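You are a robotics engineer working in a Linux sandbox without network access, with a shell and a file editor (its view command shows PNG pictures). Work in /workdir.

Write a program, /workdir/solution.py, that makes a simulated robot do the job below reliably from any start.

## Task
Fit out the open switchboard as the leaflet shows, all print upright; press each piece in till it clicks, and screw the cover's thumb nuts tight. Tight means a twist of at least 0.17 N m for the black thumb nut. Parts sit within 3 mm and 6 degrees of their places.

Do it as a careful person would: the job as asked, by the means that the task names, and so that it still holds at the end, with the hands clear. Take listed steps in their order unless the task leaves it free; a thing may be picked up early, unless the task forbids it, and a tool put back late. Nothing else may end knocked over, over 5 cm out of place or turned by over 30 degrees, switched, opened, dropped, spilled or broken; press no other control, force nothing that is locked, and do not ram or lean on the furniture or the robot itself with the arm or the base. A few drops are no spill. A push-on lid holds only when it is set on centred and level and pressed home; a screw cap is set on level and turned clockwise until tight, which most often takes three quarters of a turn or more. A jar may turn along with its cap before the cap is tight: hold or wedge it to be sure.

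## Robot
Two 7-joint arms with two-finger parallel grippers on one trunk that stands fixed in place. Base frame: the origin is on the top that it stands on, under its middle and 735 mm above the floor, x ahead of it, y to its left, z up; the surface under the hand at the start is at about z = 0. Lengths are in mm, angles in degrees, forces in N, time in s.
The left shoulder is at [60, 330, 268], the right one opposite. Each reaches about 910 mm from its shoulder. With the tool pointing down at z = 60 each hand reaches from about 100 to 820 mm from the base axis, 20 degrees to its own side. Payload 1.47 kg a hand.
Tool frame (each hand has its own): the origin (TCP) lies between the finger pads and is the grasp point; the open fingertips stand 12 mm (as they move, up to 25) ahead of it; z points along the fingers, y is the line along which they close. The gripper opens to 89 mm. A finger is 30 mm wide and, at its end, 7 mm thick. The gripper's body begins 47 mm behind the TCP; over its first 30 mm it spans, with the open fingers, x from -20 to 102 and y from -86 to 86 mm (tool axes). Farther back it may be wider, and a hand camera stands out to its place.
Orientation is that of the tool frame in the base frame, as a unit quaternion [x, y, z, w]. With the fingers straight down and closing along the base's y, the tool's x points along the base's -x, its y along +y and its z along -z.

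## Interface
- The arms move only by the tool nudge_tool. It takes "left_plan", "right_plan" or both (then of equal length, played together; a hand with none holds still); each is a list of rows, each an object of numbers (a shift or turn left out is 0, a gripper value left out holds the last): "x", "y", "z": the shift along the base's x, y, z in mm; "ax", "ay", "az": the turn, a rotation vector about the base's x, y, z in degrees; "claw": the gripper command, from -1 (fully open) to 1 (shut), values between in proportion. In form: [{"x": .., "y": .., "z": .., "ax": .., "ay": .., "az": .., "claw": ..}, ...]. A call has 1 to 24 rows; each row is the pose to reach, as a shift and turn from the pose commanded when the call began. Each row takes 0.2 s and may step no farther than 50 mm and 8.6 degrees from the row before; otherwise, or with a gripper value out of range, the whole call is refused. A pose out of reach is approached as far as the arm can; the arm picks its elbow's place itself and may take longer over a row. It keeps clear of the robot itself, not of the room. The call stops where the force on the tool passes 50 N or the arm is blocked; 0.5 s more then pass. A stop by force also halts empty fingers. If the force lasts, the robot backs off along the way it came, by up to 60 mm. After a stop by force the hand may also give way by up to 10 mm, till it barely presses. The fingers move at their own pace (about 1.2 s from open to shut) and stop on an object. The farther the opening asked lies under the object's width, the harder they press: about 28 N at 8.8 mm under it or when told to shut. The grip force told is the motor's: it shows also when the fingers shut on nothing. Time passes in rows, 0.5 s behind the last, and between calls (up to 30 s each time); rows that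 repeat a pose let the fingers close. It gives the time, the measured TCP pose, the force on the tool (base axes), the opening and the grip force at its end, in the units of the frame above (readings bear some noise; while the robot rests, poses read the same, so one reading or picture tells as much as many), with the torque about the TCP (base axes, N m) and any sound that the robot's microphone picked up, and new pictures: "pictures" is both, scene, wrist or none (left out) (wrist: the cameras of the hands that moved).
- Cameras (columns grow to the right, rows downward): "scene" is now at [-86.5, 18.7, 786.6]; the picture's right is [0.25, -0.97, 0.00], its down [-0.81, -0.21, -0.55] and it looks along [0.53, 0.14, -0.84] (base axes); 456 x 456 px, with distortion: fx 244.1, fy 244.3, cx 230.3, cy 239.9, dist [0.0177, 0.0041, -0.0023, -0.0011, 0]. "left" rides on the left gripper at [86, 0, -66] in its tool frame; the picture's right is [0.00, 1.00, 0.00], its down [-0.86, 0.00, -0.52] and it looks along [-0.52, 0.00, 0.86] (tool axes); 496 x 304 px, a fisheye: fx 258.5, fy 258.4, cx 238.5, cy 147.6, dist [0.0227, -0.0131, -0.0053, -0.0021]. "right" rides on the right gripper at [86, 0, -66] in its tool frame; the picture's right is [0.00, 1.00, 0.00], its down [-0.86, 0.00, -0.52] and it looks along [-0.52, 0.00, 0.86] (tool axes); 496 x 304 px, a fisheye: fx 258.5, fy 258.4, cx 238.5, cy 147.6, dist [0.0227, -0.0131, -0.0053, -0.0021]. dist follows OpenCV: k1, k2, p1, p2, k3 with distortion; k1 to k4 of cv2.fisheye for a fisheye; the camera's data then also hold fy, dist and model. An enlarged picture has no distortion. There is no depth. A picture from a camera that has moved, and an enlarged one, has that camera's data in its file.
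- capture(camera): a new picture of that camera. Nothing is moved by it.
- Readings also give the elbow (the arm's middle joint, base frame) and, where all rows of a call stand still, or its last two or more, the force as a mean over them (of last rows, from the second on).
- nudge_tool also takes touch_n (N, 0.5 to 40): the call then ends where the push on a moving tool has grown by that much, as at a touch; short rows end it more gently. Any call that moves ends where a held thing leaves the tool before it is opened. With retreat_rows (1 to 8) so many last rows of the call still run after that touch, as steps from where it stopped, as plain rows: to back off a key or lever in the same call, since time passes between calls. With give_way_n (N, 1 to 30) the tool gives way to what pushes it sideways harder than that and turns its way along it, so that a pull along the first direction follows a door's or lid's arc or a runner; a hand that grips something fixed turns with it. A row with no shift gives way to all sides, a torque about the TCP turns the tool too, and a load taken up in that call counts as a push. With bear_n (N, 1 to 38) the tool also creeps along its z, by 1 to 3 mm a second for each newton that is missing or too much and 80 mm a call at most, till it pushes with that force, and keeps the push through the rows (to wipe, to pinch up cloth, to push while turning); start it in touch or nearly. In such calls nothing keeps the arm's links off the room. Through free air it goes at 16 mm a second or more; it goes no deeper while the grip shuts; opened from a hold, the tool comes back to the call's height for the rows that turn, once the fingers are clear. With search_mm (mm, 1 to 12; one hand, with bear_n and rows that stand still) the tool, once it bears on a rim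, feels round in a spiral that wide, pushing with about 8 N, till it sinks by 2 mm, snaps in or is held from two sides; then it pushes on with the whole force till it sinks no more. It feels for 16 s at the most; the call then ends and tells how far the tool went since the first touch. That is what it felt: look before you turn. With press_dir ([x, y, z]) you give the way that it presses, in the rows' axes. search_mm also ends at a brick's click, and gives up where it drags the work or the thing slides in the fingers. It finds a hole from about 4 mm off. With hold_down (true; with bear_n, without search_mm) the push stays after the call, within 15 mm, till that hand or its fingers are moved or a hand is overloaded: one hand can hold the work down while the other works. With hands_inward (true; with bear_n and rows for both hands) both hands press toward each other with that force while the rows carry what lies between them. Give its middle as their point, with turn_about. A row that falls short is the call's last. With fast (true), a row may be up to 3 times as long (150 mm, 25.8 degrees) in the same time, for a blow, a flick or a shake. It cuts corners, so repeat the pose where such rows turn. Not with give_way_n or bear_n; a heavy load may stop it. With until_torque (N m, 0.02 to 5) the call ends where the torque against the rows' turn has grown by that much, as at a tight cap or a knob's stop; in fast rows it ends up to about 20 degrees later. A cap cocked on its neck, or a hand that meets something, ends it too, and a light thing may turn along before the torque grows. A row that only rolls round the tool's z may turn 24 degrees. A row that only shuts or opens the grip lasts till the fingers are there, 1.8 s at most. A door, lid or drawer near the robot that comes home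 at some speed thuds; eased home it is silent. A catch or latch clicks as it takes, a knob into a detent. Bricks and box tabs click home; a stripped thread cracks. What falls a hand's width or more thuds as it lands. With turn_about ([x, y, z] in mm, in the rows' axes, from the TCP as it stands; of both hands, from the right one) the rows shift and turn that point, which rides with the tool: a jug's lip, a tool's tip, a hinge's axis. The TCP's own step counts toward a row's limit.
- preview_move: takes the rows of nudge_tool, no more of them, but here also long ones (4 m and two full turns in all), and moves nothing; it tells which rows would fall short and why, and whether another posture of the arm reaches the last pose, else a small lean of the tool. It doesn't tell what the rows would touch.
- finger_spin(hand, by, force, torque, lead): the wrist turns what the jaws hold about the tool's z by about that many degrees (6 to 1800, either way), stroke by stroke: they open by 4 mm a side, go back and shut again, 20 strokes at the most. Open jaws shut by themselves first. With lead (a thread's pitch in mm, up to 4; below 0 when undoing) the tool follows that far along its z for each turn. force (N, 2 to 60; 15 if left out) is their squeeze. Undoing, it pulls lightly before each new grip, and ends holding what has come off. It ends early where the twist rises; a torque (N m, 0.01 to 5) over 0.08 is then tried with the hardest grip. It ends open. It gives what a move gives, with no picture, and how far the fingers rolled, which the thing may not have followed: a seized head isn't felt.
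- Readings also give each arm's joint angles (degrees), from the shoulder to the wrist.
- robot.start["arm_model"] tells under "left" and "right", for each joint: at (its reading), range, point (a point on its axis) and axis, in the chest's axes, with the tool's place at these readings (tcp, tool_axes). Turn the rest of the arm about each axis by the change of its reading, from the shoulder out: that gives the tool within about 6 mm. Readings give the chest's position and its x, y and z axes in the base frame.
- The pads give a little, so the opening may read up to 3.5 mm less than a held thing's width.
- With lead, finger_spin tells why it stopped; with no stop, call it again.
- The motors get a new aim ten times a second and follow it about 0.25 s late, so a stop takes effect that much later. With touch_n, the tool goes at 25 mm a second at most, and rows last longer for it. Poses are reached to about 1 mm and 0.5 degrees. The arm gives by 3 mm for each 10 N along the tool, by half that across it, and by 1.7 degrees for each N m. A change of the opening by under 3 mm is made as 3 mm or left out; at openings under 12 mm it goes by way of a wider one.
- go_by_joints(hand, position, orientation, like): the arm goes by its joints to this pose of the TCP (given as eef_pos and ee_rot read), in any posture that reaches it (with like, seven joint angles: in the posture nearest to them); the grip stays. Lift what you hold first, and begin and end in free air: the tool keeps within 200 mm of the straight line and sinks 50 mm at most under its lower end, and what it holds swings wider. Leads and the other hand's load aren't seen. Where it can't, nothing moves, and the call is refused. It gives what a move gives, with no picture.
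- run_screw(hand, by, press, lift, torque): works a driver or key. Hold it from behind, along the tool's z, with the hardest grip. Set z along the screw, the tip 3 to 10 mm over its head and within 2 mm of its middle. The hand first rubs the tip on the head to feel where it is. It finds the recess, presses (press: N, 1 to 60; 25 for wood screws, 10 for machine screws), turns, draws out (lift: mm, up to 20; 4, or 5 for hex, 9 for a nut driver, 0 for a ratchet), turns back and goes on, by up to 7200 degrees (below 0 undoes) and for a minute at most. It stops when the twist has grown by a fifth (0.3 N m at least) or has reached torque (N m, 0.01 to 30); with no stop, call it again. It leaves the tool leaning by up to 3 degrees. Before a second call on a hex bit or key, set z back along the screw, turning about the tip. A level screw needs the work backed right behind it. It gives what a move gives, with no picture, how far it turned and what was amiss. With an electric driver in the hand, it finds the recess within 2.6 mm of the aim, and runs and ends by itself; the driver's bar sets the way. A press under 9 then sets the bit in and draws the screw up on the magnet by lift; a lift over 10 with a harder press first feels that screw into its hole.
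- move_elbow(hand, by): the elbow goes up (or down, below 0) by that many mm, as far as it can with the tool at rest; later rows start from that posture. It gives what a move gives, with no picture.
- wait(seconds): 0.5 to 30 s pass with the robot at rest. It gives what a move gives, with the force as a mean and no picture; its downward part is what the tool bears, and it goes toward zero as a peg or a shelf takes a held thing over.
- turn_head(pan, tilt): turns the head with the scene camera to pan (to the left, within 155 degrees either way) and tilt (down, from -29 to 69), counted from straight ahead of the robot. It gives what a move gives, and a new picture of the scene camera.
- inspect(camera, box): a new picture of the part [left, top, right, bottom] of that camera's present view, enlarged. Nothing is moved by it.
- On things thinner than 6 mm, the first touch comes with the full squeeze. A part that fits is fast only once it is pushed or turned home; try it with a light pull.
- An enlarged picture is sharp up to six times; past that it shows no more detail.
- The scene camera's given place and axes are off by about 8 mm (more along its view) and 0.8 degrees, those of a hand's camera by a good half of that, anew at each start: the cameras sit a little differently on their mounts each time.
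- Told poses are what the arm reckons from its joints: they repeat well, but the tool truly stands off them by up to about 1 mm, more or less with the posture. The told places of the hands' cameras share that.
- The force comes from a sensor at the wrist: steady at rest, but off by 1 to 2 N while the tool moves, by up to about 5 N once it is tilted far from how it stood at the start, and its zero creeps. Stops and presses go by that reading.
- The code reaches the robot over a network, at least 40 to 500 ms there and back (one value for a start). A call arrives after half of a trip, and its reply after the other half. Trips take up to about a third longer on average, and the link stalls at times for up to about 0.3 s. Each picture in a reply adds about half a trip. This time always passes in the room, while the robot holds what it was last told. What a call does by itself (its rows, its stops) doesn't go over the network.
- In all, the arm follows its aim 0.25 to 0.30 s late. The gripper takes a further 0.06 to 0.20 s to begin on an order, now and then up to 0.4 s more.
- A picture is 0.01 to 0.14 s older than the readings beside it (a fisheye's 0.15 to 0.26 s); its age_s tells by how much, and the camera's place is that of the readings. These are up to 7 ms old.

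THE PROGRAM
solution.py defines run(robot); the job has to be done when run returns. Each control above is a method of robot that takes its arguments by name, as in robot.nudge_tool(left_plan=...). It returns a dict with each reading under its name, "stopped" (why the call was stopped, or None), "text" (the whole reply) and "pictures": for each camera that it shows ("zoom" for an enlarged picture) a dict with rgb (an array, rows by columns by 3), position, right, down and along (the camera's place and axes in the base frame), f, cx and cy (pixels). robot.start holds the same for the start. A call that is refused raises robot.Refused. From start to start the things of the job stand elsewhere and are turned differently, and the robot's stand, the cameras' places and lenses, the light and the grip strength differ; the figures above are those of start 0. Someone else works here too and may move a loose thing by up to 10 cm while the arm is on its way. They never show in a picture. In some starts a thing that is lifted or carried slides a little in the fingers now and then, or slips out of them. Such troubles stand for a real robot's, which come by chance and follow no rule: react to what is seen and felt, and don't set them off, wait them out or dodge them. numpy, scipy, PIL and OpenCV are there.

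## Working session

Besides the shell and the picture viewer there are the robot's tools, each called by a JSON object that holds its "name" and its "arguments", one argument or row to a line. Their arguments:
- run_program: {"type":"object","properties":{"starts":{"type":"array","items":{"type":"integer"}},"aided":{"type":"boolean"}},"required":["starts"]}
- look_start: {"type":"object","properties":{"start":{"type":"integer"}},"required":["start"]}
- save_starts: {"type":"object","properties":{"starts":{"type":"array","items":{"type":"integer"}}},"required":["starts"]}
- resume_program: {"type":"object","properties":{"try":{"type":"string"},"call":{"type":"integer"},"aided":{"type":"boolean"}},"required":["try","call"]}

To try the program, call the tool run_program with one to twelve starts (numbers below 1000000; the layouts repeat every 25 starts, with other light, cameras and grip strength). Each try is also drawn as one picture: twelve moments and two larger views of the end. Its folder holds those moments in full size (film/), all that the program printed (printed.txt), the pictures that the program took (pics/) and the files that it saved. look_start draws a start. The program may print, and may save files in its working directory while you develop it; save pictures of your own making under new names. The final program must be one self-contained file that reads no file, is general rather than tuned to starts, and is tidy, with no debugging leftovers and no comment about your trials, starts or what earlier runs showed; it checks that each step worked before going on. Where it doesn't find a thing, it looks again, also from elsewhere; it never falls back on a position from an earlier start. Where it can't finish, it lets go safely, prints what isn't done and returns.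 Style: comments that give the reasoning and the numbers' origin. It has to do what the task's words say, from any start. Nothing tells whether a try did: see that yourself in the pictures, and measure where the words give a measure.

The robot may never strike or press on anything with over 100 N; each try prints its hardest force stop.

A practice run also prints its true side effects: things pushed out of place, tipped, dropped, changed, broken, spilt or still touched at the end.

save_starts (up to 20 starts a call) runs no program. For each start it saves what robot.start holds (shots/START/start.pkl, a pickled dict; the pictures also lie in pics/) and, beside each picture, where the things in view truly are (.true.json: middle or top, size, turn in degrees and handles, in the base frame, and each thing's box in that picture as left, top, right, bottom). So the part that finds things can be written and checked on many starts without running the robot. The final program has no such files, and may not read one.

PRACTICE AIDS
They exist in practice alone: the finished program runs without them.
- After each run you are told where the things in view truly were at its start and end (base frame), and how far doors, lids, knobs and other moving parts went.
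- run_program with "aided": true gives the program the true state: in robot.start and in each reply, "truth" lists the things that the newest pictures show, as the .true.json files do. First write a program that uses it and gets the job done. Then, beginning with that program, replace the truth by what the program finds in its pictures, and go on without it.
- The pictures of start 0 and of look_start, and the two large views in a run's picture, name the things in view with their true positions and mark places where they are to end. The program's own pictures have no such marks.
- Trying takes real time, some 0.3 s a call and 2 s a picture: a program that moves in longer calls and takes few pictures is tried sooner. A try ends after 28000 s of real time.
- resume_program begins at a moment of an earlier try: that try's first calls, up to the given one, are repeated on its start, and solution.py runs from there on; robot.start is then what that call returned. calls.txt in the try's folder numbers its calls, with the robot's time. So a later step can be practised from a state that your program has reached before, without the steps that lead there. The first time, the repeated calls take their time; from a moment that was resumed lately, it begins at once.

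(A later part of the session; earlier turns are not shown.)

```bash
cd /workdir && cat src/3_vision.py
```

```text
# ---------------------------------------------------------------------------------------------
# Pictures: colours, edges, and fitting a shape to them.
# ---------------------------------------------------------------------------------------------
# Each colour from glare through full light to deep shade, as measured on the pieces: (log
# brightness, log red/green, log blue/green) against the picture's white.
SHADES = {
    WOOD: [(-.21, .1, -.11), (-.33, .15, -.19), (-.53, .2, -.26), (-.98, .22, -.3), (-1.4, .23, -.3)],
    WHITE: [(.11, -.01, .01), (.01, 0, 0), (-.23, .02, -.03), (-.4, .06, -.08), (-.63, .09, -.11)],
    DARK: [(-.45, .01, -.01), (-.8, .03, -.03), (-1.26, .07, -.07), (-1.9, .06, -.05)],
    ORANGE: [(-.11, .26, -.09), (-.26, .39, -.2), (-.37, .47, -.31), (-.83, .55, -.51), (-1.2, .68, -.87)],
    RED: [(-.13, .27, -.01), (-.35, .43, -.05), (-.51, .65, -.1), (-.94, .74, -.22), (-1.2, .82, -.25)],
    YELLOW: [(-.06, .08, -.16), (-.15, .14, -.28), (-.25, .18, -.4), (-.36, .2, -.53), (-.75, .26, -.82)],
    GREEN: [(-.18, -.12, -.09), (-.46, -.26, -.23), (-.61, -.4, -.32), (-.73, -.48, -.38), (-1.3, -.42, -.43)],
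    BLUE: [(-.24, -.04, .07), (-.4, -.15, .19), (-.5, -.25, .27), (-.83, -.35, .33), (-1.4, -.22, .2)],
    KHAKI: [(.01, .01, -.07), (-.14, .03, -.11), (-.28, .04, -.16), (-.57, .07, -.25)],
    RUST: [(-.75, .16, -.05), (-1, .22, -.08), (-1.3, .28, -.13)],  # the scrap tray
}
LOOK_LOW, LOOK_STEP, LOOK_COUNT = np.array([[-2.2, -.8, -1.2], [.08, .015, .015], [32, 128, 128]], np.float32)


@functools.cache
def colour_table():
    """How well each colour suits (0 to 255) a grid of looks."""
    looks = np.indices(LOOK_COUNT.astype(int), np.float32).reshape(3, -1).T * LOOK_STEP + LOOK_LOW
    table = np.zeros((len(looks), len(COLOURS)), np.float32)
    for colour, knots in SHADES.items():
        shades = np.vstack([np.linspace(a, b, 4) for a, b in zip(knots, knots[1:])]).astype(np.float32)
        for shade in shades:
            # The hue scatters more in the shade, where grain tells, and in strong colours.
            scatter = .018 + .025 * max(-shade[0], 0) + .06 * norm(shade[1:])
            off = (((looks - shade) / np.float32([.15, scatter, scatter])) ** 2).sum(1)
            table[:, colour] = np.maximum(table[:, colour], (1 + off / 8) ** -5.5 / scatter)  # Student's t
    table /= table.max(1, keepdims=True)  # so a look that two colours share counts for both
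    table[:, METAL] = .5  # it mirrors whatever is near, so it speaks neither for nor against
    return (table * 255).astype(np.uint8).reshape(*LOOK_COUNT.astype(int), -1)


class Camera:
    """A hand camera: how it truly sits against its told place, and its colour cast."""

    def __init__(self):
        self.error, self.calibrated, self.white = np.eye(4), False, None

    def balance(self, views):
        """The white pieces are the bluest things on the wooden top."""
        pixels = np.vstack([view.rgb[::4, ::4].reshape(-1, 3) for view in views]).astype(float)
        low, high = np.percentile(pixels[:, 2], (90, 98))
        self.white = pixels[(pixels[:, 2] >= low) & (pixels[:, 2] <= high)].mean(0)


class View:
    """An enlarged picture (these have no distortion) and the hands that may stand in it."""

    def __init__(self, picture, camera, hands):
        self.rgb, self.camera, self.hands = picture["rgb"], camera, hands
        u, _, vt = np.linalg.svd(np.column_stack([picture[k] for k in ("right", "down", "along")]))
        self.told = from_axes(picture["position"], *(u @ vt).T)
        self.f, self.centre = picture["f"], np.array([picture["cx"], picture["cy"]])
        self.size = np.array(self.rgb.shape[1::-1])

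    @property
    def pose(self):
        return self.told @ self.camera.error

    def project(self, points):
        """Pixels of base-frame points, and the millimetres that a pixel spans there."""
        q = put(inv(self.pose), points)
        scale = np.maximum(q[:, 2], 1) / self.f
        return q[:, :2] / scale[:, None] + self.centre, scale

    def rays(self, pixels):
        return unit(np.c_[(pixels - self.centre) / self.f, np.ones(len(pixels))]) @ self.pose[:3, :3].T

    def takes_in(self, centre, radius):
        """Whether any of this ball is in the picture."""
        pixels, scale = self.project([centre])
        return (abs(pixels - self.size / 2) < self.size / 2 + radius / scale).all()

    def colours(self):
        smooth = cv2.GaussianBlur(self.rgb.astype(np.float32), (0, 0), 1)
        looks = np.log((smooth / np.float32(self.camera.white) + .03) / 1.03) \
            @ np.float32([[1 / 3, 1, 0], [1 / 3, -1, -1], [1 / 3, 0, 1]])
        cells = np.clip(np.rint((looks - LOOK_LOW) / LOOK_STEP), 0, LOOK_COUNT - 1).astype(int)
        return colour_table()[cells[..., 0], cells[..., 1], cells[..., 2]]

    def slopes(self):
        """Gradients across and down; the root evens out their size in light and shade."""
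        smooth = cv2.GaussianBlur(np.sqrt(self.rgb.astype(np.float32) * 255), (0, 0), 1)
        return [cv2.Sobel(smooth, -1, *d, scale=1 / 8) for d in ((1, 0), (0, 1))]

    def lines(self):
        """How clear an edge there is (0 to 255) along each of six level directions."""
        middle = self.pose[:3, 3] + 300 * self.pose[:3, 2]
        ways = [[np.cos(a), np.sin(a), 0] for a in np.arange(6) * np.pi / 6]
        (gx, gy), lines = self.slopes, []
        for tx, ty in np.float32(unit(self.project(middle + ways)[0] - self.centre)):
            strength = norm(gy * tx - gx * ty, axis=2) - 2 * norm(gx * tx + gy * ty, axis=2)
            lines.append(cv2.dilate(np.uint8(np.clip(strength - 1, 0, 2.5) * 102), np.ones((3, 3))))
        return lines

    def open_sky(self):
        """255 where no hand stands in the picture."""
        rows, columns = np.indices(self.size[::-1] // 8) * 8 + 4
        rays = self.rays(np.c_[columns.ravel(), rows.ravel()])
        free = self.sees(self.pose[:3, 3] + rays * 200, []).reshape(rows.shape)
        free = cv2.erode(free.astype(np.uint8) * 255, np.ones((3, 3)))
        return cv2.resize(free, tuple(self.size), interpolation=cv2.INTER_NEAREST)

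    def sees(self, points, things):
        """Which base-frame points are in the picture and behind no hand and none of things."""
        pixels, _ = self.project(points)
        seen = ((pixels > 3) & (pixels < self.size - 4)).all(1)
        eye = self.pose[:3, 3]
        for solid, pose in things + self.hands:
            rays, to = unit(points - eye), put(pose, solid.centre) - eye
            near = seen & (to @ to - (rays @ to) ** 2 < solid.radius ** 2)
            if near.any():
                back = inv(pose)
                seen[near] = ~solid.hides(put(back, points[near]), put(back, eye))
        return seen


def edge_clues(view, solid, pose, others, reach):
    """For each edge point in sight: how the picture's edge moves with a shift and a turn of the
    solid about its centre, and where within reach (mm) the picture has edges, and how clear."""
    local, n, m, ridge = solid.edges
    eye = view.pose[:3, 3]
    sight = unit(put(inv(pose), eye) - local)
    points, along = put(pose, local), np.cross(n, m)
    # An edge seen nearly end on has no direction in the picture.
    use = (~ridge | (np.maximum((sight * n).sum(1), (sight * m).sum(1)) > 0)) \
        & (abs((sight * along).sum(1)) < .97)
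    use[use] = view.sees(points[use], [(solid, pose)] + others)
    if use.sum() < 8:
        return None
    points, along = points[use], along[use] @ pose[:3, :3].T
    across = unit(np.cross(along, points - eye))
    pixels, scale = view.project(points)
    step = view.project(points + across)[0] - pixels
    tangent = unit(view.project(points + along)[0] - pixels)
    offsets = np.linspace(-reach, reach, int(np.clip(2.5 * reach / scale.mean(), 9, 41)))
    where = (pixels[:, None] + offsets[:, None] * step[:, None]).astype(np.float32)
    gx, gy = (cv2.remap(g, where, None, cv2.INTER_CUBIC) for g in view.slopes)
    tx, ty = tangent.T[:, :, None, None].astype(np.float32)
    strength = norm(gy * tx - gx * ty, axis=2) - norm(gx * tx + gy * ty, axis=2)
    a, b, c = strength[:, :-2], strength[:, 1:-1], strength[:, 2:]
    found = offsets[1:-1] + (offsets[1] - offsets[0]) * (a - c) / np.minimum(a - 2 * b + c, -1e-6) / 2
    clarity = np.where((b > a) & (b >= c), np.clip((b - 1) / 8, 0, 1), 0)  # grain stays under 1
    best = np.argsort(-clarity, 1)[:, :5]
    lever = np.radians(np.cross(points - put(pose, solid.centre), across))
    return (np.c_[across, lever], np.take_along_axis(np.clip(found, -reach, reach), best, 1),
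            np.take_along_axis(clarity, best, 1), scale)


def fit(views, solid, pose, others=(), loose=(5, 5, 5, 5, 5, 5), axes=np.eye(4), reaches=(5, 2.5, 1.5)):
    """The pose near the given one at which the solid's edges lie on the pictures' edges, and
    the share of its edges that then do.  loose is how far it is expected to be off, as a shift
    along and a turn about the given axes."""
    centre = put(pose, solid.centre)
    views = [view for view in views if view.takes_in(centre, solid.radius)]
    # The arm's told pose is off by some 0.1 degrees with its posture, so each of several views
    # may see the solid shifted by that much.  These shifts follow the pose's six unknowns.
    drifts = [.002 * norm(view.pose[:3, 3] - centre) if len(views) > 1 else .01 for view in views]
    prior = np.diag(np.r_[loose, np.repeat(drifts, 3)] ** -2.)
    basis = np.kron(np.eye(2), axes[:3, :3])
    prior[:6, :6] = basis @ prior[:6, :6] @ basis.T
    total, share = np.zeros(len(prior)), 0.
    for reach in reaches:
        clues = []
        for k, view in enumerate(views):
            own = slice(6 + 3 * k, 9 + 3 * k)
            clue = edge_clues(view, solid, frame(total[own]) @ pose, list(others), reach)
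            if clue:
                moves = np.zeros((len(clue[0]), len(total)))
                moves[:, :6], moves[:, own] = clue[0], clue[0][:, :3]
                clues.append((moves, *clue[1:]))
        if not clues:
            return pose, 0.
        moves, found, clarity, scale = map(np.concatenate, zip(*clues))
        change = np.zeros(len(total))
        # Every edge in reach pulls, weighted by how near it is, and that nearness is asked for
        # more and more strictly; so a wrong first match doesn't stick.
        for spread in np.geomspace(reach / 2, reach / 5, 8):
            spread = np.maximum(spread, .7 * scale)[:, None]
            match = clarity * np.exp(-((found - (moves @ change)[:, None]) / spread) ** 2 / 2)
            weight = match / (match.sum(1, keepdims=True) + .1) / spread ** 2
            weight *= .2  # neighbouring points share their errors: five count as one
            change = np.linalg.solve(moves.T @ (moves * weight.sum(1)[:, None]) + prior,
                                     moves.T @ (weight * found).sum(1) - prior @ total)
        total += change
        pose = frame(change[:3]) @ turned(pose, put(pose, solid.centre), change[3:6])
        miss = (found - (moves @ change)[:, None]) / np.maximum(.5, .8 * scale)[:, None]
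        share = (np.minimum(3 * clarity, 1) * np.exp(-miss ** 2 / 2)).max(1).mean()
    return pose, share


def colour_votes(views, solid, pose, others=()):
    """For each colour: the area in sight (mm2, summed over the views) that should have it, and
    how much of that does."""
    local, normals, paint, area = solid.faces
    points = put(pose, local)
    due, met = np.zeros((2, len(COLOURS)))
    for view in views:
        facing = (unit(put(inv(pose), view.pose[:3, 3]) - local) * normals).sum(1)
        use = facing > .1
        use[use] = view.sees(points[use], [(solid, pose)] + list(others))
        column, row = np.rint(view.project(points[use])[0]).astype(int).T
        shown = area[use] * facing[use]
        due += np.bincount(paint[use], shown, len(COLOURS))
        met += np.bincount(paint[use], shown * view.colours[row, column, paint[use]] / 255, len(COLOURS))
    return due, met


class Slices:
    """Level cuts through the room: how far all the views agree that a spot has a colour.  A top
    face shows sharply in the cut at its own height and is blurred in all others."""
    CELL = 2.0

    def __init__(self, views, middle, radius):
        self.views, self.cuts = views, {}
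        self.corner = np.array(middle[:2]) - radius
        self.count = int(2 * radius / self.CELL)

    def cells(self, points):
        """Rows and columns of base-frame points; those outside go to the border."""
        cells = np.rint((points[..., :2] - self.corner) / self.CELL).astype(int)
        return tuple(np.moveaxis(np.clip(cells, 0, self.count - 1), -1, 0)[::-1])

    def lay(self, view, image, height):
        """An image of this view laid on the level plane, and where the view shows that plane."""
        plane = np.array([[self.CELL, 0, self.corner[0]], [0, self.CELL, self.corner[1]],
                          [0, 0, height], [0, 0, 1]])
        lens = np.array([[view.f, 0, view.centre[0]], [0, view.f, view.centre[1]], [0, 0, 1]])
        laid, seen = cv2.split(cv2.warpPerspective(
            cv2.merge([image, view.open_sky]), lens @ inv(view.pose)[:3] @ plane,
            (self.count, self.count), flags=cv2.INTER_LINEAR | cv2.WARP_INVERSE_MAP))
        return laid * (seen == 255), seen == 255

    def cut(self, height, colour):
        key = 3 * round(height / 3), colour
        if key not in self.cuts:
            chance, seen = map(np.array, zip(*(self.lay(view, view.colours[..., colour], key[0])
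                                               for view in self.views)))
            mean = chance.sum(0, np.float32) / np.maximum(seen.sum(0, np.uint8), 1)
            least = np.where(seen, chance, 255).min(0)
            self.cuts[key] = np.where(seen.any(0), (mean + least) / 510, np.float32(.49))
        return self.cuts[key]

    def line_cuts(self, height):
        key = 3 * round(height / 3), "lines"
        if key not in self.cuts:
            self.cuts[key] = np.zeros((6, self.count, self.count), np.float32)
            for k, cut in enumerate(self.cuts[key]):
                clear, seen = map(np.array, zip(*(self.lay(view, view.lines[k], key[0]) for view in self.views)))
                cut += clear.sum(0, np.float32) / np.maximum(seen.sum(0, np.uint8), 1) / 255
        return self.cuts[key]

    def bare(self):
        """Where some view sees the wooden top."""
        wood = np.max([self.lay(view, view.colours[..., WOOD], 0)[0] for view in self.views], 0)
        _, labels, stats, _ = cv2.connectedComponentsWithStats(np.uint8(wood > 200), connectivity=4)
        return (wood > 200) & (stats[labels, cv2.CC_STAT_AREA] > 400)  # not specks, such as rust

    def grown(self, cells, radius):
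        """The cells within this distance of the given ones."""
        return cv2.distanceTransform(np.uint8(~cells), cv2.DIST_L2, 5) * self.CELL <= radius

    def tops(self, things):
        """The height of the known things over each cell."""
        tops = np.zeros((self.count, self.count), np.float32)
        for solid, pose in things:
            points = put(pose, solid.skin)
            np.maximum.at(tops, self.cells(points), points[:, 2])
        return cv2.morphologyEx(tops, cv2.MORPH_CLOSE, np.ones((3, 3)))

    def search(self, solid, rest, within):
        """Scores and poses, made from rest by a turn about z and a level shift, where the solid's
        top faces have their colours and edges, and a rim around them has other colours."""
        pattern = top_pattern(solid, rest)
        anchor, _, colour, _ = pattern[0]
        yaws = np.radians(np.arange(0, 360, min(6, 250 / solid.radius)))
        cells = np.flatnonzero((self.cut(anchor[2], colour) > (.5 if colour == WHITE else .1)) & within)
        cell, yaw = (a.ravel().astype(np.int32) for a in np.meshgrid(cells, np.arange(len(yaws))))
        score = np.zeros(len(cell), np.float32)
        for k, (spot, sign, colour, way) in enumerate(pattern):
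            shift = complex(*(spot - anchor)[:2]) * np.exp(1j * yaws) / self.CELL
            shift = np.rint(shift.imag) * self.count + np.rint(shift.real)
            if colour is None:
                cut = self.line_cuts(spot[2])
                shift += np.rint((way + yaws) * 6 / np.pi) % 6 * self.count ** 2
            else:
                cut = self.cut(spot[2], colour)
            score += sign * cut.take(cell + shift.astype(np.int32)[yaw], mode="clip")
            if k % 18 == 17:  # drop the hopeless early; a perfect match scores 2 for each 3 spots
                keep = score > .2 * (k - 8)
                cell, yaw, score = cell[keep], yaw[keep], score[keep]
        score *= 1.5 / len(pattern)
        facing = np.exp(1j * yaws[yaw])
        origin = complex(*self.corner) + self.CELL * (cell % self.count + 1j * (cell // self.count)) \
            - facing * complex(*anchor[:2])
        middle = origin + facing * complex(*put(rest, solid.centre)[:2])
        poses, hits = [], np.zeros(len(score))
        while score.max(initial=0) > 0:
            k = score.argmax()
            poses.append((score[k], frame([origin[k].real, origin[k].imag, 0], Z * np.degrees(yaws[yaw[k]])) @ rest))
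            near = abs(middle - middle[k]) < max(solid.radius / 2, 15)
            hits += near
            score[near & (abs(facing - facing[k]) < .7) | (hits > 1)] = 0  # two turns for one place
        return poses


def top_pattern(solid, rest, count=48):
    """What shows of a resting solid from above, as (spot, sign, colour, direction), by turns: a
    spot just under a top face, one just outside of it, and one on an edge."""
    local, normals, paint, area = solid.faces
    back = inv(rest)
    eye = put(back, [0, 0, 1e5])
    up = (normals @ rest[2, :3] > .8) & ~solid.hides(local, eye) & (paint != METAL)
    spots, paint, area = put(rest, local[up]), paint[up], area[up]
    rim = np.vstack([spots + (2.5 + solid.step / 2) * way for way in (X, Y, -X, -Y)])
    outside = (solid.distance(put(back, rim - Z)) > 2) & ~solid.hides(put(back, rim), eye)
    rim, rim_paint = rim[outside], np.tile(paint, 4)[outside]
    # A thin top is easily missed, while a spot a little deeper is covered from all sides.
    blocks = solid.block_at(local[up] - .02 * normals[up])
    spots[:, 2] -= np.minimum(solid.half[blocks] @ abs(rest[2, :3]), 3)
    local, n, m, _ = solid.edges
    along = np.cross(n, m) @ rest[:3, :3].T
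    level = (abs(along[:, 2]) < .1) & (np.maximum(n @ rest[2, :3], m @ rest[2, :3]) > .8) & ~solid.hides(local, eye)
    edges, ways = put(rest, local[level]), np.arctan2(along[level, 1], along[level, 0])
    # A small patch of colour says more than its area.
    shares = np.bincount(paint, area, len(COLOURS)) ** .4
    dice = np.random.default_rng(0)
    inner, outer = (dice.choice(len(p), count, p=p / p.sum()) for p in (
        shares[c] / np.bincount(c)[c] for c in (paint, rim_paint)))
    # The first spot anchors the search: it is the one nearest to the middle.
    inner = np.roll(inner, -int(norm((spots[inner] - put(rest, solid.centre))[:, :2], axis=1).argmin()))
    return [entry for i, o, e in zip(inner, outer, dice.choice(len(edges), count)) for entry in (
        (spots[i], 1, paint[i], None), (rim[o], -1, rim_paint[o], None), (edges[e], 1, None, ways[e]))]
```

```bash
cd /workdir && cat src/4_finding.py src/5_arms.py
```

```text
# ---------------------------------------------------------------------------------------------
# Finding the switchboard, and the cameras' errors with it.
# ---------------------------------------------------------------------------------------------
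BENCH_MIDDLE, BENCH_RADIUS = (480, 300), 540  # all of the bench that the arms can reach


def box_by_rail(view):
    """The box's two possible poses if this view shows its khaki rail (254 x 35) whole."""
    khaki = cv2.morphologyEx(view.colours[..., KHAKI], cv2.MORPH_OPEN, np.ones((5, 5))) > 128
    for outline in cv2.findContours(khaki.astype(np.uint8), cv2.RETR_EXTERNAL, cv2.CHAIN_APPROX_NONE)[0]:
        eye, rays = view.pose[:3, 3], view.rays(outline[:, 0])
        spots = eye + rays * (RAIL_TOP - eye[2]) / rays[:, 2:]
        middle, sides, yaw = cv2.minAreaRect(spots[:, :2].astype(np.float32))
        if abs(max(sides) - 254) < 20 and abs(min(sides) - 35) < 8:
            return [frame([*middle, 0], Z * (yaw + 90 * (sides[0] < sides[1]) + turn)) for turn in (0, 180)]
    return []


def calibrate(views):
    """Gives the box's pose, or None, and corrects the places of the cameras that saw it.  The
    box stands flat and its size is known, so views from all round leave one way for a camera to
    sit.  The first round uses only views that show the whole rail, the later ones all."""
    box, spots = None, BOX.edges[0][::25]
    for reaches in ((7, 5, 4, 3, 2, 1.5), (5, 3, 2, 1.5), (2.5, 1.5)):
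        sightings = []
        for view in views:
            starts = [box] if view.camera.calibrated and box is not None else box_by_rail(view)
            fits = [fit([view], BOX, start, loose=(8, 8, 8, .7, .7, 2), reaches=reaches) for start in starts]
            pose, share = max(fits, key=lambda f: f[1], default=(np.eye(4), 0))
            inside = view.sees(put(pose, spots), [])
            if share > .5 and inside.mean() > .4:
                sightings.append((view, pose, spots[inside], view.project(put(pose, spots[inside]))[0]))
        if len(sightings) < 2:
            return None
        cameras = list({view.camera for view, *_ in sightings})

        def misses(x):
            for camera, error in zip(cameras, x[3:].reshape(-1, 6)):
                camera.error, camera.calibrated = frame(error[:3], error[3:]), True
            pose = frame([*x[:2], 0], Z * x[2])
            return np.concatenate(
                [(view.project(put(pose, local))[0] - pixels).ravel() for view, _, local, pixels in sightings]
                + [x[3:] / np.tile([5, 5, 5, .5, .5, .5], len(cameras))])  # the errors' stated size

        box = sightings[0][1]
        guess = np.r_[box[:2, 3], turn_between(np.eye(4), box)[2], np.zeros(6 * len(cameras))]
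        best = least_squares(misses, guess, loss="soft_l1").x
        spread = np.median(abs(misses(best)))
        box = frame([*best[:2], 0], Z * best[2])
    return box if spread < 1.5 else None  # pixels


# ---------------------------------------------------------------------------------------------
# Finding the loose pieces.
# ---------------------------------------------------------------------------------------------
ON_TOP = 5, 5, .01, .01, .01, 5  # how loose the pose of a thing is that stands flat
# Kinds with the same body, which only a lever's colour tells apart.
LOOKALIKES = ({"main switch", "leakage switch"}, {"green breaker", "blue breaker", "yellow breaker"})


class Piece:
    def __init__(self, kind, pose, lead=0.):
        self.kind, self.solid, self.pose = kind, SHAPES[kind], pose
        self.lead = lead  # by how much this kind and way round fit better than any other
        self.examined = False  # whether it has been looked at from its ends for that

    def become(self, other):
        vars(self).update(vars(other))

    @property
    def centre(self):
        return put(self.pose, self.solid.centre)

    @property
    def body(self):
        return self.solid, self.pose


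def standing(solid, up):
    """The solid's pose on the top, over the origin, with this axis of its own pointing up."""
    pose = frame(turn=X * 180 if up[2] < 0 else np.cross(up, Z) * 90) @ frame(-solid.centre)
    return frame(-Z * put(pose, solid.skin)[:, 2].min()) @ pose


def resting(kind, rare):
    """Poses in which the piece can rest on the top; the rare ones follow a fall."""
    thin_in_y = kind.endswith(("bar", "plate"))
    if kind in ("cover", "nut"):
        ups = [Z] + [X] * (rare and kind == "nut")
    elif kind.endswith(("switch", "breaker", "base")):
        ups = [Z, X, -X] + [Y, -Y] * rare + [-Z] * (rare and kind == "surge base")
    else:
        ups = [Z, Y if thin_in_y else X] + [X if thin_in_y else Y] * rare
    return [standing(SHAPES[kind], up) for up in ups]


def twins(kind, pose):
    """The kinds and poses that fill nearly the same room as this one, and differ from it."""
    yield kind, pose
    if kind.endswith(("switch", "breaker", "base", "cover")):
        half_turn = frame(turn=Z * 180)
    elif kind not in ("entry plate", "nut"):  # these look the same either way up
        middle = Z * 8.1 if kind.endswith("bar") else SHAPES[kind].centre  # of the coloured body
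        half_turn = turned(np.eye(4), middle, Y * 180)
    else:
        return
    yield kind, pose @ half_turn
    for other in next((sorted(group - {kind}) for group in LOOKALIKES if kind in group), []):
        yield other, pose
        yield other, pose @ half_turn


def settle(views, solid, pose, others):
    """A fit that keeps the piece's tilt, unless a free one is clearly better: it may lean.  One
    view alone doesn't tell that."""
    flat = fit(views, solid, pose, others, ON_TOP, reaches=(4, 2.5, 1.5))
    if len(views) == 1 or not .3 < flat[1] < .7:
        return flat
    free = fit(views, solid, flat[0], others, (4, 4, 3, 6, 6, 4), reaches=(5, 4, 2.5, 1.5))
    return free if free[1] > flat[1] + .08 else flat


def identify(views, kind, pose, others):
    """The piece among the twins whose colours and edges fit best, and its share of edges."""
    options = []
    for other, twin in twins(kind, pose):
        twin, edges = fit(views, SHAPES[other], twin, others, ON_TOP, reaches=(2.5, 1.5))
        due, met = colour_votes(views, SHAPES[other], twin, others)
        marks = np.delete(met - due / 2, [SHAPES[other].paint[0], METAL]).sum()  # levers and labels
        options.append((edges + marks / 500, other, twin, edges))  # 5 mm2 weigh as much as 1 %
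    options.sort(key=lambda option: -option[0])
    merit, kind, pose, edges = options[0]
    return Piece(kind, pose, merit - options[1][0] if options[1:] else 1), edges


def colour_share(views, solid, pose, others):
    """How much of what should be in sight has its colour; little in sight counts against it."""
    due, met = (votes[:METAL].sum() for votes in colour_votes(views, solid, pose, others))
    return met / (due + 50)


def gap(a, pose_a, b, pose_b):
    """The least that two solids can be apart, by the balls around them."""
    return norm(put(pose_a, a.centre) - put(pose_b, b.centre)) - a.radius - b.radius


def overlap(a, pose_a, b, pose_b):
    """Whether two solids reach into one another by more than a fit may be off."""
    if gap(a, pose_a, b, pose_b) > 0:
        return False
    for first, second, between in ((a, b, inv(pose_a) @ pose_b), (b, a, inv(pose_b) @ pose_a)):
        under_skin = second.faces[0][::5] - 1.5 * second.faces[1][::5]
        if (first.distance(put(between, under_skin)) < 0).mean() > .1:
            return True
    return False


def find(views, wanted, known, middle=BENCH_MIDDLE, radius=BENCH_RADIUS, rare=False):
    """Looks for the wanted kinds (one entry a piece) among the known (solid, pose) things and
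    gives the pieces that it finds.  The clearest are taken first, as they explain away false
    matches and tell what they hide of the others."""
    slices, wanted, found = Slices(views, middle, radius), list(wanted), []
    tops = slices.tops(known)
    # Whatever covers a disc of 90 mm is no small piece: the floor, a leaflet, a tray.
    large = slices.grown(~slices.grown(slices.bare | slices.grown(tops > 0, 30), 45), 45)
    large |= slices.grown(large & (slices.cut(0, RUST) > .9), 22)  # the tray's wall is much like the plate
    levels = (0, (tops < 3.5) & ~large), (4, (tops > 2) & (tops < 12))  # the top, the box's floor
    rough = [(score, kind, pose) for kind in dict.fromkeys(wanted) for rest in resting(kind, rare)
             for height, within in levels[:1 if SHAPES[kind].paint[0] == WHITE else 2]
             for score, pose in slices.search(SHAPES[kind], frame(Z * height) @ rest, within)]
    rough.sort(key=lambda hit: -hit[0])
    for least_edges in (.65, .55, .45):
        doubtful = []
        for score, kind, pose in rough:
            solid = SHAPES[kind]
            near = [thing for thing in known + [piece.body for piece in found] if gap(solid, pose, *thing) < 60]
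            if kind not in wanted or any(overlap(solid, pose, *thing) for thing in near) \
                    or colour_share(views, solid, pose, near) < .5:
                continue
            pose, edges = settle(views, solid, pose, near)
            if edges < .3:
                continue
            piece, edges = identify(views, kind, pose, near)
            if edges > least_edges and piece.kind in wanted and colour_share(views, *piece.body, near) > .55:
                wanted.remove(piece.kind)
                found.append(piece)
            else:
                doubtful.append((edges, piece.kind, piece.pose))
        rough = sorted(doubtful, key=lambda hit: -hit[0])
    return found
# ---------------------------------------------------------------------------------------------
# The arms.
# ---------------------------------------------------------------------------------------------
WIDEST = 89  # the gripper's opening
CAMERA_AT, CAMERA_LEAN = np.array([86, 0, -66]), 31  # in the tool frame, looking back across it
# Postures to wait in (the first six joints).  The left arm's second one turns its shoulder's
# housing away from the pieces at its foot, with the hand held high.
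PARKS = {"left": [(-20, -12, 0, 105, 0, 85), (30, -12, 0, 68, 0, 115)], "right": [(0, -38, 0, 130, 0, 85)]}
MIDDLE = 370, 20, 230  # open ground that both arms reach
ROOM = 8  # between balls, which are a little larger than the parts


def chain_of_balls(radius, *corners):
    middles = np.vstack([np.linspace(a, b, int(norm(b - a) / 45) + 2) for a, b in zip(corners, corners[1:])])
    return np.c_[middles, np.full(len(middles), radius)]


def apart(first, second):
    """The room between two sets of balls."""
    return (cdist(first[:, :3], second[:, :3]) - first[:, 3:] - second[:, 3]).min()


HAND_BALLS = np.array([(0, 0, -125, 45), (0, -35, -70, 45), (0, 35, -70, 45), (0, -25, -5, 35), (0, 25, -5, 35),
                       (-30, 0, -100, 30), (50, 0, -80, 25), (88, 0, -80, 28)], float)
HEAD_POLE = np.vstack([chain_of_balls(60, 30 * Z, 90 * Z), chain_of_balls(35, 100 * Z, 750 * Z - 150 * X)])


class Trouble(Exception):
    """A step didn't work.  The hands are cleared and it is tried afresh."""


def pointing_down(at, yaw):
    """The tool pose with the fingers down and the camera looking towards this yaw."""
    return frame(at, Z * yaw) @ frame(turn=Y * 180)


def backed(pose, by):
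    return pose @ frame(-Z * by)


def viewpoint(eye, target, yaw):
    """The tool pose that puts its camera at eye, with target 8 degrees above the picture's
    middle, since the fingers hide the lower part."""
    sight = unit(np.subtract(target, eye))
    lean = unit(np.cross(-Z, sight)) * np.degrees(np.arccos(-sight[2]))
    return frame(eye, lean) @ pointing_down((0, 0, 0), yaw) @ frame(turn=Y * (CAMERA_LEAN - 8)) @ frame(-CAMERA_AT)


class Arm:
    def __init__(self, rig, side):
        self.rig, self.side, self.camera = rig, side, Camera()
        self.piece = self.hold = self.taken = None  # what it carries, how, and the tool's pose on it at first
        self.reaching = False  # whether the hand is in among things, and must first back out
        start = rig.robot.start
        model, chest = start["arm_model"][side], from_axes(start["chest position"], *start["chest axes"])
        self.points, self.axes = put(chest, model["point"]), unit(model["axis"] @ chest[:3, :3].T)
        self.at, self.tool = np.array(model["at"]), chest @ from_axes(model["tcp"], *model["tool_axes"])
        self.column = chain_of_balls(60, self.points[0] * [1, 1, 0], self.points[0])
        self.lens = start["pictures"][side]

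    def reading(self, name):
        return np.array(self.rig.last[f"{self.side}_{name}"], float)

    @property
    def pose(self):
        return frame(self.reading("eef_pos"), Rotation.from_quat(self.reading("ee_rot")).as_rotvec(degrees=True))

    @property
    def angles(self):
        return self.reading("joint angles")

    @property
    def other(self):
        return self.rig.right if self.side == "left" else self.rig.left

    @property
    def body(self):
        return gripper(round(float(self.reading("opening")))), self.pose

    @property
    def load(self):
        return self.piece.solid, self.pose @ inv(self.hold.pose)

    def chain(self, angles):
        """The tool's pose at these joint angles, and a point on each joint's axis and that axis."""
        turns = Rotation.from_rotvec(self.axes * (angles - self.at)[:, None], degrees=True).as_matrix()
        pose, link, points, axes = np.eye(4), np.eye(4), [], []
        for point, axis, turn in zip(self.points, self.axes, turns):
            points.append(put(pose, point))
            axes.append(pose[:3, :3] @ axis)
            link[:3, :3], link[:3, 3] = turn, point - turn @ point
            pose = pose @ link
        return pose @ self.tool, np.array(points), np.array(axes)

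    def posture(self, goal):
        """Joint angles for this pose with the elbow straight above the arm's line, or None.
        Left to itself the elbow wanders, till the shoulder's housing meets a leaflet."""
        x, y, _ = put(goal, -Z * 247) - self.points[0]  # 247 is from the wrist to the TCP
        angles = np.array([np.degrees(np.arctan2(y, x)) * self.axes[0, 2], 0, 0, 100, 0, 80, 0.])
        weights = np.repeat([1 / 400, 1], 3)
        for _ in range(25):
            pose, points, axes = self.chain(angles)
            turn = turn_between(pose, goal)
            if abs(turn @ pose[:3, 2]) > 30:
                angles[6] += turn @ axes[6]
                continue
            miss = np.r_[goal[:3, 3] - pose[:3, 3], np.radians(turn)] * weights
            if norm(miss) < 1e-3:
                break
            moves = (np.c_[np.cross(axes, pose[:3, 3] - points), axes] * weights).T * [1, 1, 0, 1, 1, 1, 1]
            step = np.degrees(moves.T @ np.linalg.solve(moves @ moves.T + 1e-3 * np.eye(6), miss))
            angles += step * min(1, 30 / abs(step).max())
        else:
            return None
        angles = (angles + 180) % 360 - 180
        # The first two limits keep the shoulder off the leaflets behind the bench; the others
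        # stay clear of the joints' ends and of a stretched elbow or wrist.
        low, high = np.array([[-70, -55, -1, 33, -120, 12, -170], [125, 110, 1, 168, 120, 165, 170]])
        return angles if ((angles > low) & (angles < high)).all() else None

    def balls(self, angles):
        """The arm as balls (x, y, z, radius), its hand last.  The joints' housings stand out
        sideways, and the two arms are mirror images."""
        pose, (_, shoulder, upper, elbow, _, wrist, flange), axes = self.chain(angles)
        axes = -self.axes[0, 2] * axes
        forearm = wrist + 215 * axes[4]
        return np.vstack([
            self.column,
            chain_of_balls(53, shoulder, shoulder - 72 * axes[1], (shoulder + 3 * upper) / 4, elbow,
                           elbow + 100 * axes[3], forearm + 100 * axes[3], forearm, (forearm + wrist) / 2),
            chain_of_balls(45, (forearm + wrist) / 2, wrist + 70 * axes[5], wrist, put(pose, -Z * 265), flange),
            np.c_[put(pose, HAND_BALLS[:, :3]), HAND_BALLS[:, 3]]])

    def way(self, start, end):
        """The balls of the arm on a way by the joints, without those of its start."""
        return np.vstack([self.balls(angles) for angles in np.linspace(start, end, 8)[1:]])

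    def parked(self):
        return [np.vstack([HEAD_POLE, self.balls(np.r_[park, 0])]) for park in PARKS[self.side]]

    def reaches(self, *goals, room=ROOM):
        """Whether the arm has postures for these poses that are clear of the robot's fixed parts
        and of the other arm in one of its parks."""
        balls = []
        for goal in goals:
            angles = self.posture(goal)
            if angles is None:
                return False
            balls.append(self.balls(angles))
            if apart(balls[-1][-len(HAND_BALLS):], self.column) < room:
                return False
        return any(apart(np.vstack(balls), parked) > room for parked in self.other.parked)

    def travel(self, goal, meeting=False):
        """A long way, by the joints; between two poses above the pieces it never dips.  The
        robot doesn't keep the hands apart by itself, so the other arm is parked if it is in the
        way, and where that isn't enough this one goes by the open middle of the bench."""
        angles, other = self.posture(goal), self.other
        if angles is None:
            raise Trouble(f"the {self.side} hand can't reach {goal[:3, 3].round()}")
        middle = np.r_[self.posture(pointing_down(MIDDLE, 180))[:6], (self.angles[6] + angles[6]) / 2]
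        parks, options = [np.r_[park, other.angles[6]] for park in PARKS[other.side]], []
        for stops in ([angles], [middle, angles]):
            # Each leg may be preceded by a move of the other arm.
            for waits in itertools.product([None] + parks * (not meeting), repeat=len(stops)):
                mine, theirs, room, moves = self.angles, other.angles, 50, []
                for wait, stop in zip(waits, stops):
                    if wait is not None:
                        room = min(room, apart(other.way(theirs, wait), self.balls(mine)))
                        moves.append((other, theirs := wait))
                    room = min(room, apart(self.way(mine, stop), np.vstack([HEAD_POLE, other.balls(theirs)])))
                    moves.append((self, mine := stop))
                options.append((room - 8 * len(moves), room, moves))
            if meeting or max(option[1] for option in options) > 25:
                break
        _, room, moves = max(options, key=lambda option: option[0])
        if room < (-35 if meeting else 0):
            raise Trouble(f"the {self.side} arm has no clear way to {goal[:3, 3].round()}")
        for arm, stop in moves:
            arm.swing(stop, goal if stop is angles else arm.chain(stop)[0])

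    def swing(self, angles, goal):
        try:
            self.rig.call("go_by_joints", hand=self.side, position=goal[:3, 3].tolist(), like=angles.tolist(),
                          orientation=Rotation.from_matrix(goal[:3, :3]).as_quat().tolist())
        except self.rig.robot.Refused as refusal:
            # A wide swing strays too far from the straight line; two halves don't.
            if abs(angles - self.angles).max() < 25:
                raise Trouble(str(refusal)) from None
            half = (angles + self.angles) / 2
            self.swing(half, self.chain(half)[0])
            self.swing(angles, goal)
        self.check_arrival(goal)

    def glide(self, *goals, pace=40, opening=None, **options):
        """Straight lines through the goals, with rows of at most pace mm; gives the reply."""
        here = start = self.pose
        rows = []
        for goal in goals:
            ends = [np.r_[pose[:3, 3] - start[:3, 3], turn_between(start, pose)] for pose in (here, goal)]
            step = ends[1] - ends[0]
            count = int(max(norm(step[:3]) / pace, norm(step[3:]) / 8)) + 1
            rows += [dict(zip(("x", "y", "z", "ax", "ay", "az"), row.tolist()))
                     for row in np.linspace(*ends, count + 1)[1:]]
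            here = goal
        if opening is not None:
            rows[0]["claw"] = claw(opening)
        return self.rig.call("nudge_tool", **{f"{self.side}_plan": rows}, **options)

    def move(self, *goals, **options):
        """A glide through free air."""
        self.glide(*goals, **options)
        self.check_arrival(goals[-1])

    def check_arrival(self, goal):
        if norm(self.pose[:3, 3] - goal[:3, 3]) > 5:
            raise Trouble(f"the {self.side} hand stopped short: {self.rig.last['stopped']}")

    def has_lost_piece(self):
        """The pads give, so a held thing reads up to 3.5 mm under its width."""
        return self.piece and (self.reading("opening") < max(self.hold.width - 4, 1) or self.reading("grasp_force") < 5)

    def stand(self, rows=1, opening=None, **options):
        """Rows that stay in place, to work the fingers or to press."""
        row = {"z": 0.} if opening is None else {"claw": claw(opening)}
        return self.rig.call("nudge_tool", **{f"{self.side}_plan": [row] * rows}, **options)

    def look(self, target=None, half=110):
        """An enlarged view round the target.  The lens is near enough to an ideal fisheye
        (a pixel for each 1/f radian) to aim with."""
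        middle = np.array([238, 110.])
        if target is not None:
            x, y, z = put(inv(self.pose @ frame(CAMERA_AT, -Y * CAMERA_LEAN)), target)
            middle = [self.lens["cx"], self.lens["cy"]] \
                + self.lens["f"] * np.arctan2(np.hypot(x, y), z) * unit(np.array([y, -x]))
        left, top = np.clip(middle - half, 0, np.array(self.lens["rgb"].shape[1::-1]) - 2 * half).astype(int).tolist()
        reply = self.rig.robot.inspect(camera=self.side, box=[left, top, left + 2 * half, top + 2 * half])
        return View(reply["pictures"]["zoom"], self.camera, [arm.body for arm in self.rig.arms])


def claw(opening):
    return float(np.clip(1 - 2 * opening / WIDEST, -1, 1))


class Rig:
    """The robot with its last readings."""

    def __init__(self, robot):
        self.robot, self.last = robot, robot.start
        self.arms = self.left, self.right = Arm(self, "left"), Arm(self, "right")
        self.clicks = 0
        self.doubts = []  # places where things may no longer be as they were seen

    def call(self, name, **arguments):
        self.last = getattr(self.robot, name)(**arguments)
        self.clicks += "snap" in (self.last.get("heard") or "")
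        for arm in self.arms:
            if arm.has_lost_piece():
                kind, (_, pose) = arm.piece.kind, arm.load
                self.doubts.append(put(pose, arm.piece.solid.centre))
                arm.piece, arm.reaching = None, True
                raise Trouble(f"the {kind} has left the fingers")
        return self.last
```

```bash
cd /workdir && cat src/6_holds.py src/7_bench.py
```

```text
# ---------------------------------------------------------------------------------------------
# Ways to hold a piece.
# ---------------------------------------------------------------------------------------------
CARRYING = 100  # the height of a load's underside: the tallest pieces stand 80 high
# pose is the tool's in the piece's frame; turn is the symmetry that makes it a fitting hold.
Hold = collections.namedtuple("Hold", "pose width merit turn", defaults=[None])

# The holds to fit a piece with, all from above and closing along y, the best first: width,
# place of the pads' middle and height of the fingertips.  The tips stay just above whatever is
# beside the piece in its seat.  The 30 mm pads are wider than a slot, so on narrow pieces they
# stand out on the side where the rail is still empty.
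FITTING = {
    "bar": [(11, x, 0, 8) for x in (0, -10, 10)],
    "plate": [(9, 0, 0, 10)] + [(4, x, 0, 27.5) for x in (0, -10, 10)],
    "switch": [(44.8, 1, 0, 45.5)],
    "base": [(45, 1, 0, 45.5)],
    "cartridge": [(38.8, 8, 0, 36)],
    "breaker": [(44.8, 8.5, 0, 45.5)],
    "cover": [(8, -62, -60, 4), (8, 62, 60, 4)],
    "nut": [(25, 0, 0, 3.5)],
    "blank": [(44.8, 8.5, 0, 11.5)],
}


def symmetries(kind):
    """The turns that leave a piece as it was."""
    if kind == "nut":
        return [frame(turn=Z * yaw) for yaw in range(0, 180, 30)]
    if kind.endswith(("switch", "breaker", "base", "cover")):
        return [np.eye(4)]
    axes = [0 * Z, Z] + [X, Y] * (kind == "entry plate")
    return [turned(np.eye(4), SHAPES[kind].centre, axis * 180) for axis in axes]


@functools.cache
def fitting_holds(kind):
    """The fitting holds for each way round that the piece is as good."""
    return [Hold(turn @ pointing_down((x, y, tip + fingertip(width)), yaw), width, .8 if rank else 1, turn)
            for rank, (width, x, y, tip) in enumerate(FITTING[kind.split()[-1]])
            for turn in symmetries(kind) for yaw in (0, 180)]


def lowest(solid, pose):
    return put(pose, solid.skin)[:, 2].min()


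def upmost(pose):
    """The piece's own axis that points most nearly up."""
    axis = abs(pose[2, :3]).argmax()
    return tuple(AXES[axis] * np.sign(pose[2, axis]))


@functools.cache
def carrying_holds(kind, up):
    """Holds on a piece that rests with this axis up, the best first: the pads on two opposite
    faces, near the middle, and never on a lever.  Leaning ones add reach."""
    solid, up = SHAPES[kind], np.array(up)
    local, normals, paint, area = solid.faces
    floor, height = (solid.skin @ up).min(), np.ptp(solid.skin @ up)
    tips = sorted({max(2., round(height - depth)) for depth in (14, 28, 50)})
    yaws = range(0, 360, 45 if kind == "nut" else 90)
    holds = []
    for yaw, lean, offset, tip in itertools.product(yaws, (0, -22, 22, -42, 42), range(-24, 25, 8), tips):
        closing = put(frame(turn=up * yaw), np.roll(up, 1))
        side = np.cross(closing, -up)
        corner = 15 * abs(np.sin(np.radians(lean)))  # a leaning pad's corner is lower than its middle
        at = solid.centre + offset * side + (floor + tip + corner - solid.centre @ up) * up
        pose = from_axes(at, side, closing, -up) @ frame(turn=Y * lean)
        x, y, z = put(inv(pose), local).T
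        between = (abs(x) < 15) & (z < 0) & (z > -39)
        if not between.any():
            continue
        low, high = y[between].min(), y[between].max()
        pads = [between & (abs(y - end) < .6) & (abs(normals @ closing) > .9) for end in (low, high)]
        grip = min(area[pad].sum() for pad in pads)
        if grip < 45 or high - low > WIDEST - 8 or (paint[pads[0] | pads[1]][:, None] != solid.paint[0]).mean() > .3:
            continue
        first, second = (np.average(local[pad], 0, area[pad]) for pad in pads)
        width = round(high - low, 1)
        pose = backed(pose @ frame(Y * (low + high) / 2), fingertip(width))
        if norm(np.cross(second - first, closing)) < 4 and clearance(pose, width + 3, solid.skin) > 1:
            askew = abs(((first + second) / 2 - solid.centre) @ side)
            holds.append(Hold(pose, width, min(grip / 300, 1) - askew / 25 - abs(offset) / 100 - abs(lean) / 60))
    return sorted(holds, key=lambda hold: -hold.merit)


def clearance(tool, opening, points):
    """How near the hand comes to the points on its way in along z; 20 at the most."""
    hand, points = gripper(round(min(opening, WIDEST)), 100), put(inv(tool), points)
    points = points[((points > hand.low - 20) & (points < hand.high + 20)).all(1)]
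    return hand.distance(points).min(initial=20)


def hands_apart(give, take):
    """The room between two hands on one piece, as the one comes and the other goes."""
    return min(clearance(moving.pose, moving.width + 12, put(still.pose, gripper(round(still.width)).skin))
               for moving, still in ((give, take), (take, give)))


def meetings(solid, give, take):
    """Poses of the piece for a handover between the arms: the hands lean alike from either
    side, well in from the bench's edge and just above anything on it."""
    across, down = unit(take.pose[:3, 2] - give.pose[:3, 2]), take.pose[:3, 2] + give.pose[:3, 2]
    parts = [(solid, np.eye(4))] + [(gripper(round(hold.width)), hold.pose) for hold in (give, take)]
    for down in [unit(down)] if norm(down) > .1 else [take.pose[:3, 0], -take.pose[:3, 0]]:
        level = inv(from_axes(take.pose[:3, 3], np.cross(across, down), -across, -down))
        height = CARRYING - min(lowest(part, level @ pose) for part, pose in parts)
        for (x, y), yaw in itertools.product(((360, 110), (400, 70), (450, 100)), (0, -20, 20)):
            yield frame((x, y, height), Z * yaw) @ level
# ---------------------------------------------------------------------------------------------
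# What is where on the bench.
# ---------------------------------------------------------------------------------------------
def on_rail(slot, z=5.5):
    """The rail has 14 slots of 18 mm, numbered from the left as in the leaflet."""
    return 18 * (slot - 7.5), 0, z


# The leaflet's steps 2 to 9: each piece and its seat in the box's frame.
STEPS = [("blue bar", (-85, 64.4, 25.3)), ("green bar", (85, 64.4, 25.3)),
         ("entry plate", (0, 91, 17.5)),
         ("main switch", on_rail(1.5)), ("leakage switch", on_rail(3.5)), ("surge base", on_rail(5.5)),
         ("cartridge", (-44.75, 0, 27.5)), ("cartridge", (-27.25, 0, 27.5)),
         *((f"{colour} breaker", on_rail(slot))
           for slot, colour in enumerate(("green", "green", "blue", "yellow", "blue", "yellow"), 7)),
         ("cover", (0, 0, BOX_TOP)),
         *(("nut", (*stud, BOX_TOP + 3)) for stud in STUDS),
         ("blank", on_rail(13, BOX_TOP - 5)), ("blank", on_rail(14, BOX_TOP - 5))]

# Views that cover the bench at least twice over, from differing sides: eye, target and yaw, in
# a frame along the bench, which runs at 45 degrees past the left shoulder.
ALONG_BENCH = frame(turn=Z * 45)
SURVEY = {
    "left": [((830, -50, 420), (930, -110), -45), ((830, -80, 440), (640, -100), -110),
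             ((760, -230, 450), (760, -230), -190), ((640, 30, 440), (620, -120), -200),
             ((620, -100, 450), (620, -100), 135), ((560, -260, 450), (560, -230), 135),
             ((370, -270, 450), (350, -220), 135), ((400, -110, 450), (380, -30), 135)],
    "right": [((180, -290, 440), (200, -220), 0), ((190, -130, 440), (230, -10), 0),
              ((370, -160, 400), (620, -100), 30), ((450, -250, 430), (620, -100), -30)],
}
SURE = .08  # the lead from which a piece's kind and way round count as settled


@functools.cache
def board(*steps):
    """The box with these pieces in their seats."""
    return Solid(BOX.blocks + [(block[0], *(block[1:7] + np.repeat(at, 2)), *block[7:])
                               for kind, at in steps for block in SHAPES[kind].blocks], step=4)


class Bench:
    def __init__(self, rig):
        self.rig, self.box, self.fitted, self.loose = rig, None, [], []
        self.slices = self.top = self.strange = None

    @property
    def known(self):
        return [(board(*self.fitted), self.box)] + [piece.body for piece in self.loose]

    def things(self, near, *but):
        """The known (solid, pose) things that may be in the way of a hand at this point."""
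        things = self.known[:1] + [piece.body for piece in self.loose if piece not in but]
        return [(solid, pose) for solid, pose in things
                if norm((put(pose, solid.centre) - near)[:2]) < solid.radius + 170]

    def points(self, near, *but):
        return np.vstack([np.zeros((0, 3))] + [put(pose, solid.skin) for solid, pose in self.things(near, *but)])

    def seat(self, kind):
        """The pose of the next empty seat for this kind."""
        return self.box @ frame(next(step[1] for step in STEPS if step[0] == kind and step not in self.fitted))

    def missing(self):
        known = self.loose + [arm.piece for arm in self.rig.arms if arm.piece]
        return list((collections.Counter(step[0] for step in STEPS if step not in self.fitted)
                     - collections.Counter(piece.kind for piece in known)).elements())

    def survey(self):
        views = []
        for arm in self.rig.arms:
            own = []
            for eye, target, yaw in SURVEY[arm.side]:
                arm.travel(viewpoint(put(ALONG_BENCH, eye), put(ALONG_BENCH, (*target, 0)), yaw))
                own.append(arm.look())
            if arm.camera.white is None:
                arm.camera.balance(own)
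            views += own
        first = self.box is None
        if first:
            self.find_box(views)
        self.check(views)
        self.search(views, BENCH_MIDDLE, BENCH_RADIUS, rare=not first)
        self.map_out(views)
        self.rig.doubts.clear()

    def find_box(self, views):
        """Nearer views of the box are added till both cameras are calibrated on it."""
        box = calibrate(views)
        if box is None:
            raise Trouble("the switchboard isn't in sight")
        views = list(views)
        for arm in reversed(self.rig.arms):
            poses = itertools.islice(self.viewpoints(arm, box[:3, 3], 330, 20), 3)
            views += self.look_from([(arm, pose) for pose in poses], box[:3, 3], 130)
        self.box = calibrate(views)
        if self.box is None or not all(arm.camera.calibrated for arm in self.rig.arms):
            self.box = None
            raise Trouble("the views of the switchboard don't agree")

    def viewpoints(self, arm, target, distance, lean, bearings=(180, 300, 60, 240, 0, 120)):
        """Poses in reach that look down at the target from these sides, leaning more if need be."""
        for lean, bearing in itertools.product((lean, lean + 20), bearings):
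            eye = put(frame(target, Z * bearing) @ frame(turn=Y * lean), Z * distance)
            for yaw in (180, 120, 240):
                pose = viewpoint(eye, target, bearing + yaw)
                if arm.reaches(pose, room=40) and (self.strange is None or clearance(pose, WIDEST, self.strange) > 5):
                    yield pose
                    break

    def look_from(self, poses, target, half):
        views = []
        for arm, pose in poses:
            arm.travel(pose)
            views.append(arm.look(target, half))
        return views

    def look_around(self, place):
        """Brings the map up to date round a place where something fell or was moved."""
        target, poses = np.r_[place[:2], 20], []
        for bearing in range(np.random.default_rng(int(self.rig.last["time_s"])).integers(72), 360, 72):
            sides = bearing, bearing + 24, bearing - 24
            poses += itertools.islice(((arm, pose) for arm in self.rig.arms
                                       for pose in self.viewpoints(arm, target, 380, 20, sides)), 1)
        views = self.look_from(sorted(poses, key=lambda pair: pair[0].side), target, 115)
        self.rig.doubts = [doubt for doubt in self.rig.doubts if norm((doubt - place)[:2]) > 60]
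        count = len(self.rig.doubts)
        self.check(views)
        self.search(views, target, 260, rare=True)
        self.rig.doubts = [doubt for k, doubt in enumerate(self.rig.doubts)
                           if self.missing() and (k < count or norm((doubt - place)[:2]) > 60)]

    def check(self, views, target=None):
        """Fits the loose pieces to new views.  One that isn't there any more has to be sought."""
        for piece in list(self.loose):
            others, spots = self.things(piece.centre, piece), put(piece.pose, piece.solid.skin[::11])
            if piece is not target and max((view.sees(spots, others).mean() for view in views), default=0) < .75:
                continue  # too little of it is in sight
            pose, edges = settle(views, *piece.body, others)
            colours = colour_share(views, piece.solid, pose, others)
            if edges > .5 and colours > .65:
                piece.pose = pose
            elif piece is target or edges < .35 or colours < .5:
                self.loose.remove(piece)
                self.rig.doubts.append(piece.centre)

    def search(self, views, middle, radius, rare):
        """The cover comes first: it is large, and its parts look like other white pieces."""
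        for first in (True, False):
            wanted = [kind for kind in self.missing() if (kind == "cover") == first]
            if wanted and views:
                self.loose += find(views, wanted, self.known, middle, radius, rare)

    def map_out(self, views):
        """Whatever is large and neither bare top nor known may be a leaflet, which leans back by
        half its height.  So such parts get points that rise at that slope from their border."""
        self.slices = slices = Slices(views, BENCH_MIDDLE, BENCH_RADIUS)
        self.top = slices.bare | slices.grown(slices.tops(self.known) > 0, 20)
        large = slices.grown(~slices.grown(self.top, 40), 40)
        depth = cv2.distanceTransform(np.uint8(large), cv2.DIST_L2, 5)[::3, ::3] * slices.CELL
        rows, columns = np.nonzero((depth > 0) & (depth < 130))
        self.strange = np.c_[slices.corner + 3 * slices.CELL * np.c_[columns, rows], 20 + 2 * depth[rows, columns]]

    def make_sure(self, piece):
        """Labels and windows show only from the piece's own ends, so it is looked at from there."""
        ends = [piece.pose[:2, axis] * side for axis in ((1, 2) if piece.kind == "surge base" else (2, 1))
                for side in (1, -1) if abs(piece.pose[2, axis]) < .7]
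        views = []
        for x, y in ends:
            if piece.lead > SURE:
                break
            bearing = np.degrees(np.arctan2(y, x))
            poses = ((arm, pose) for arm in reversed(self.rig.arms)
                     for pose in self.viewpoints(arm, piece.centre, 380, 35, (bearing, bearing - 35, bearing + 35)))
            views += self.look_from(itertools.islice(poses, 1), piece.centre, 50)
            seen, edges = identify(views, piece.kind, piece.pose, self.things(piece.centre, piece))
            if edges > .45:
                piece.become(seen)
        piece.examined = True
```

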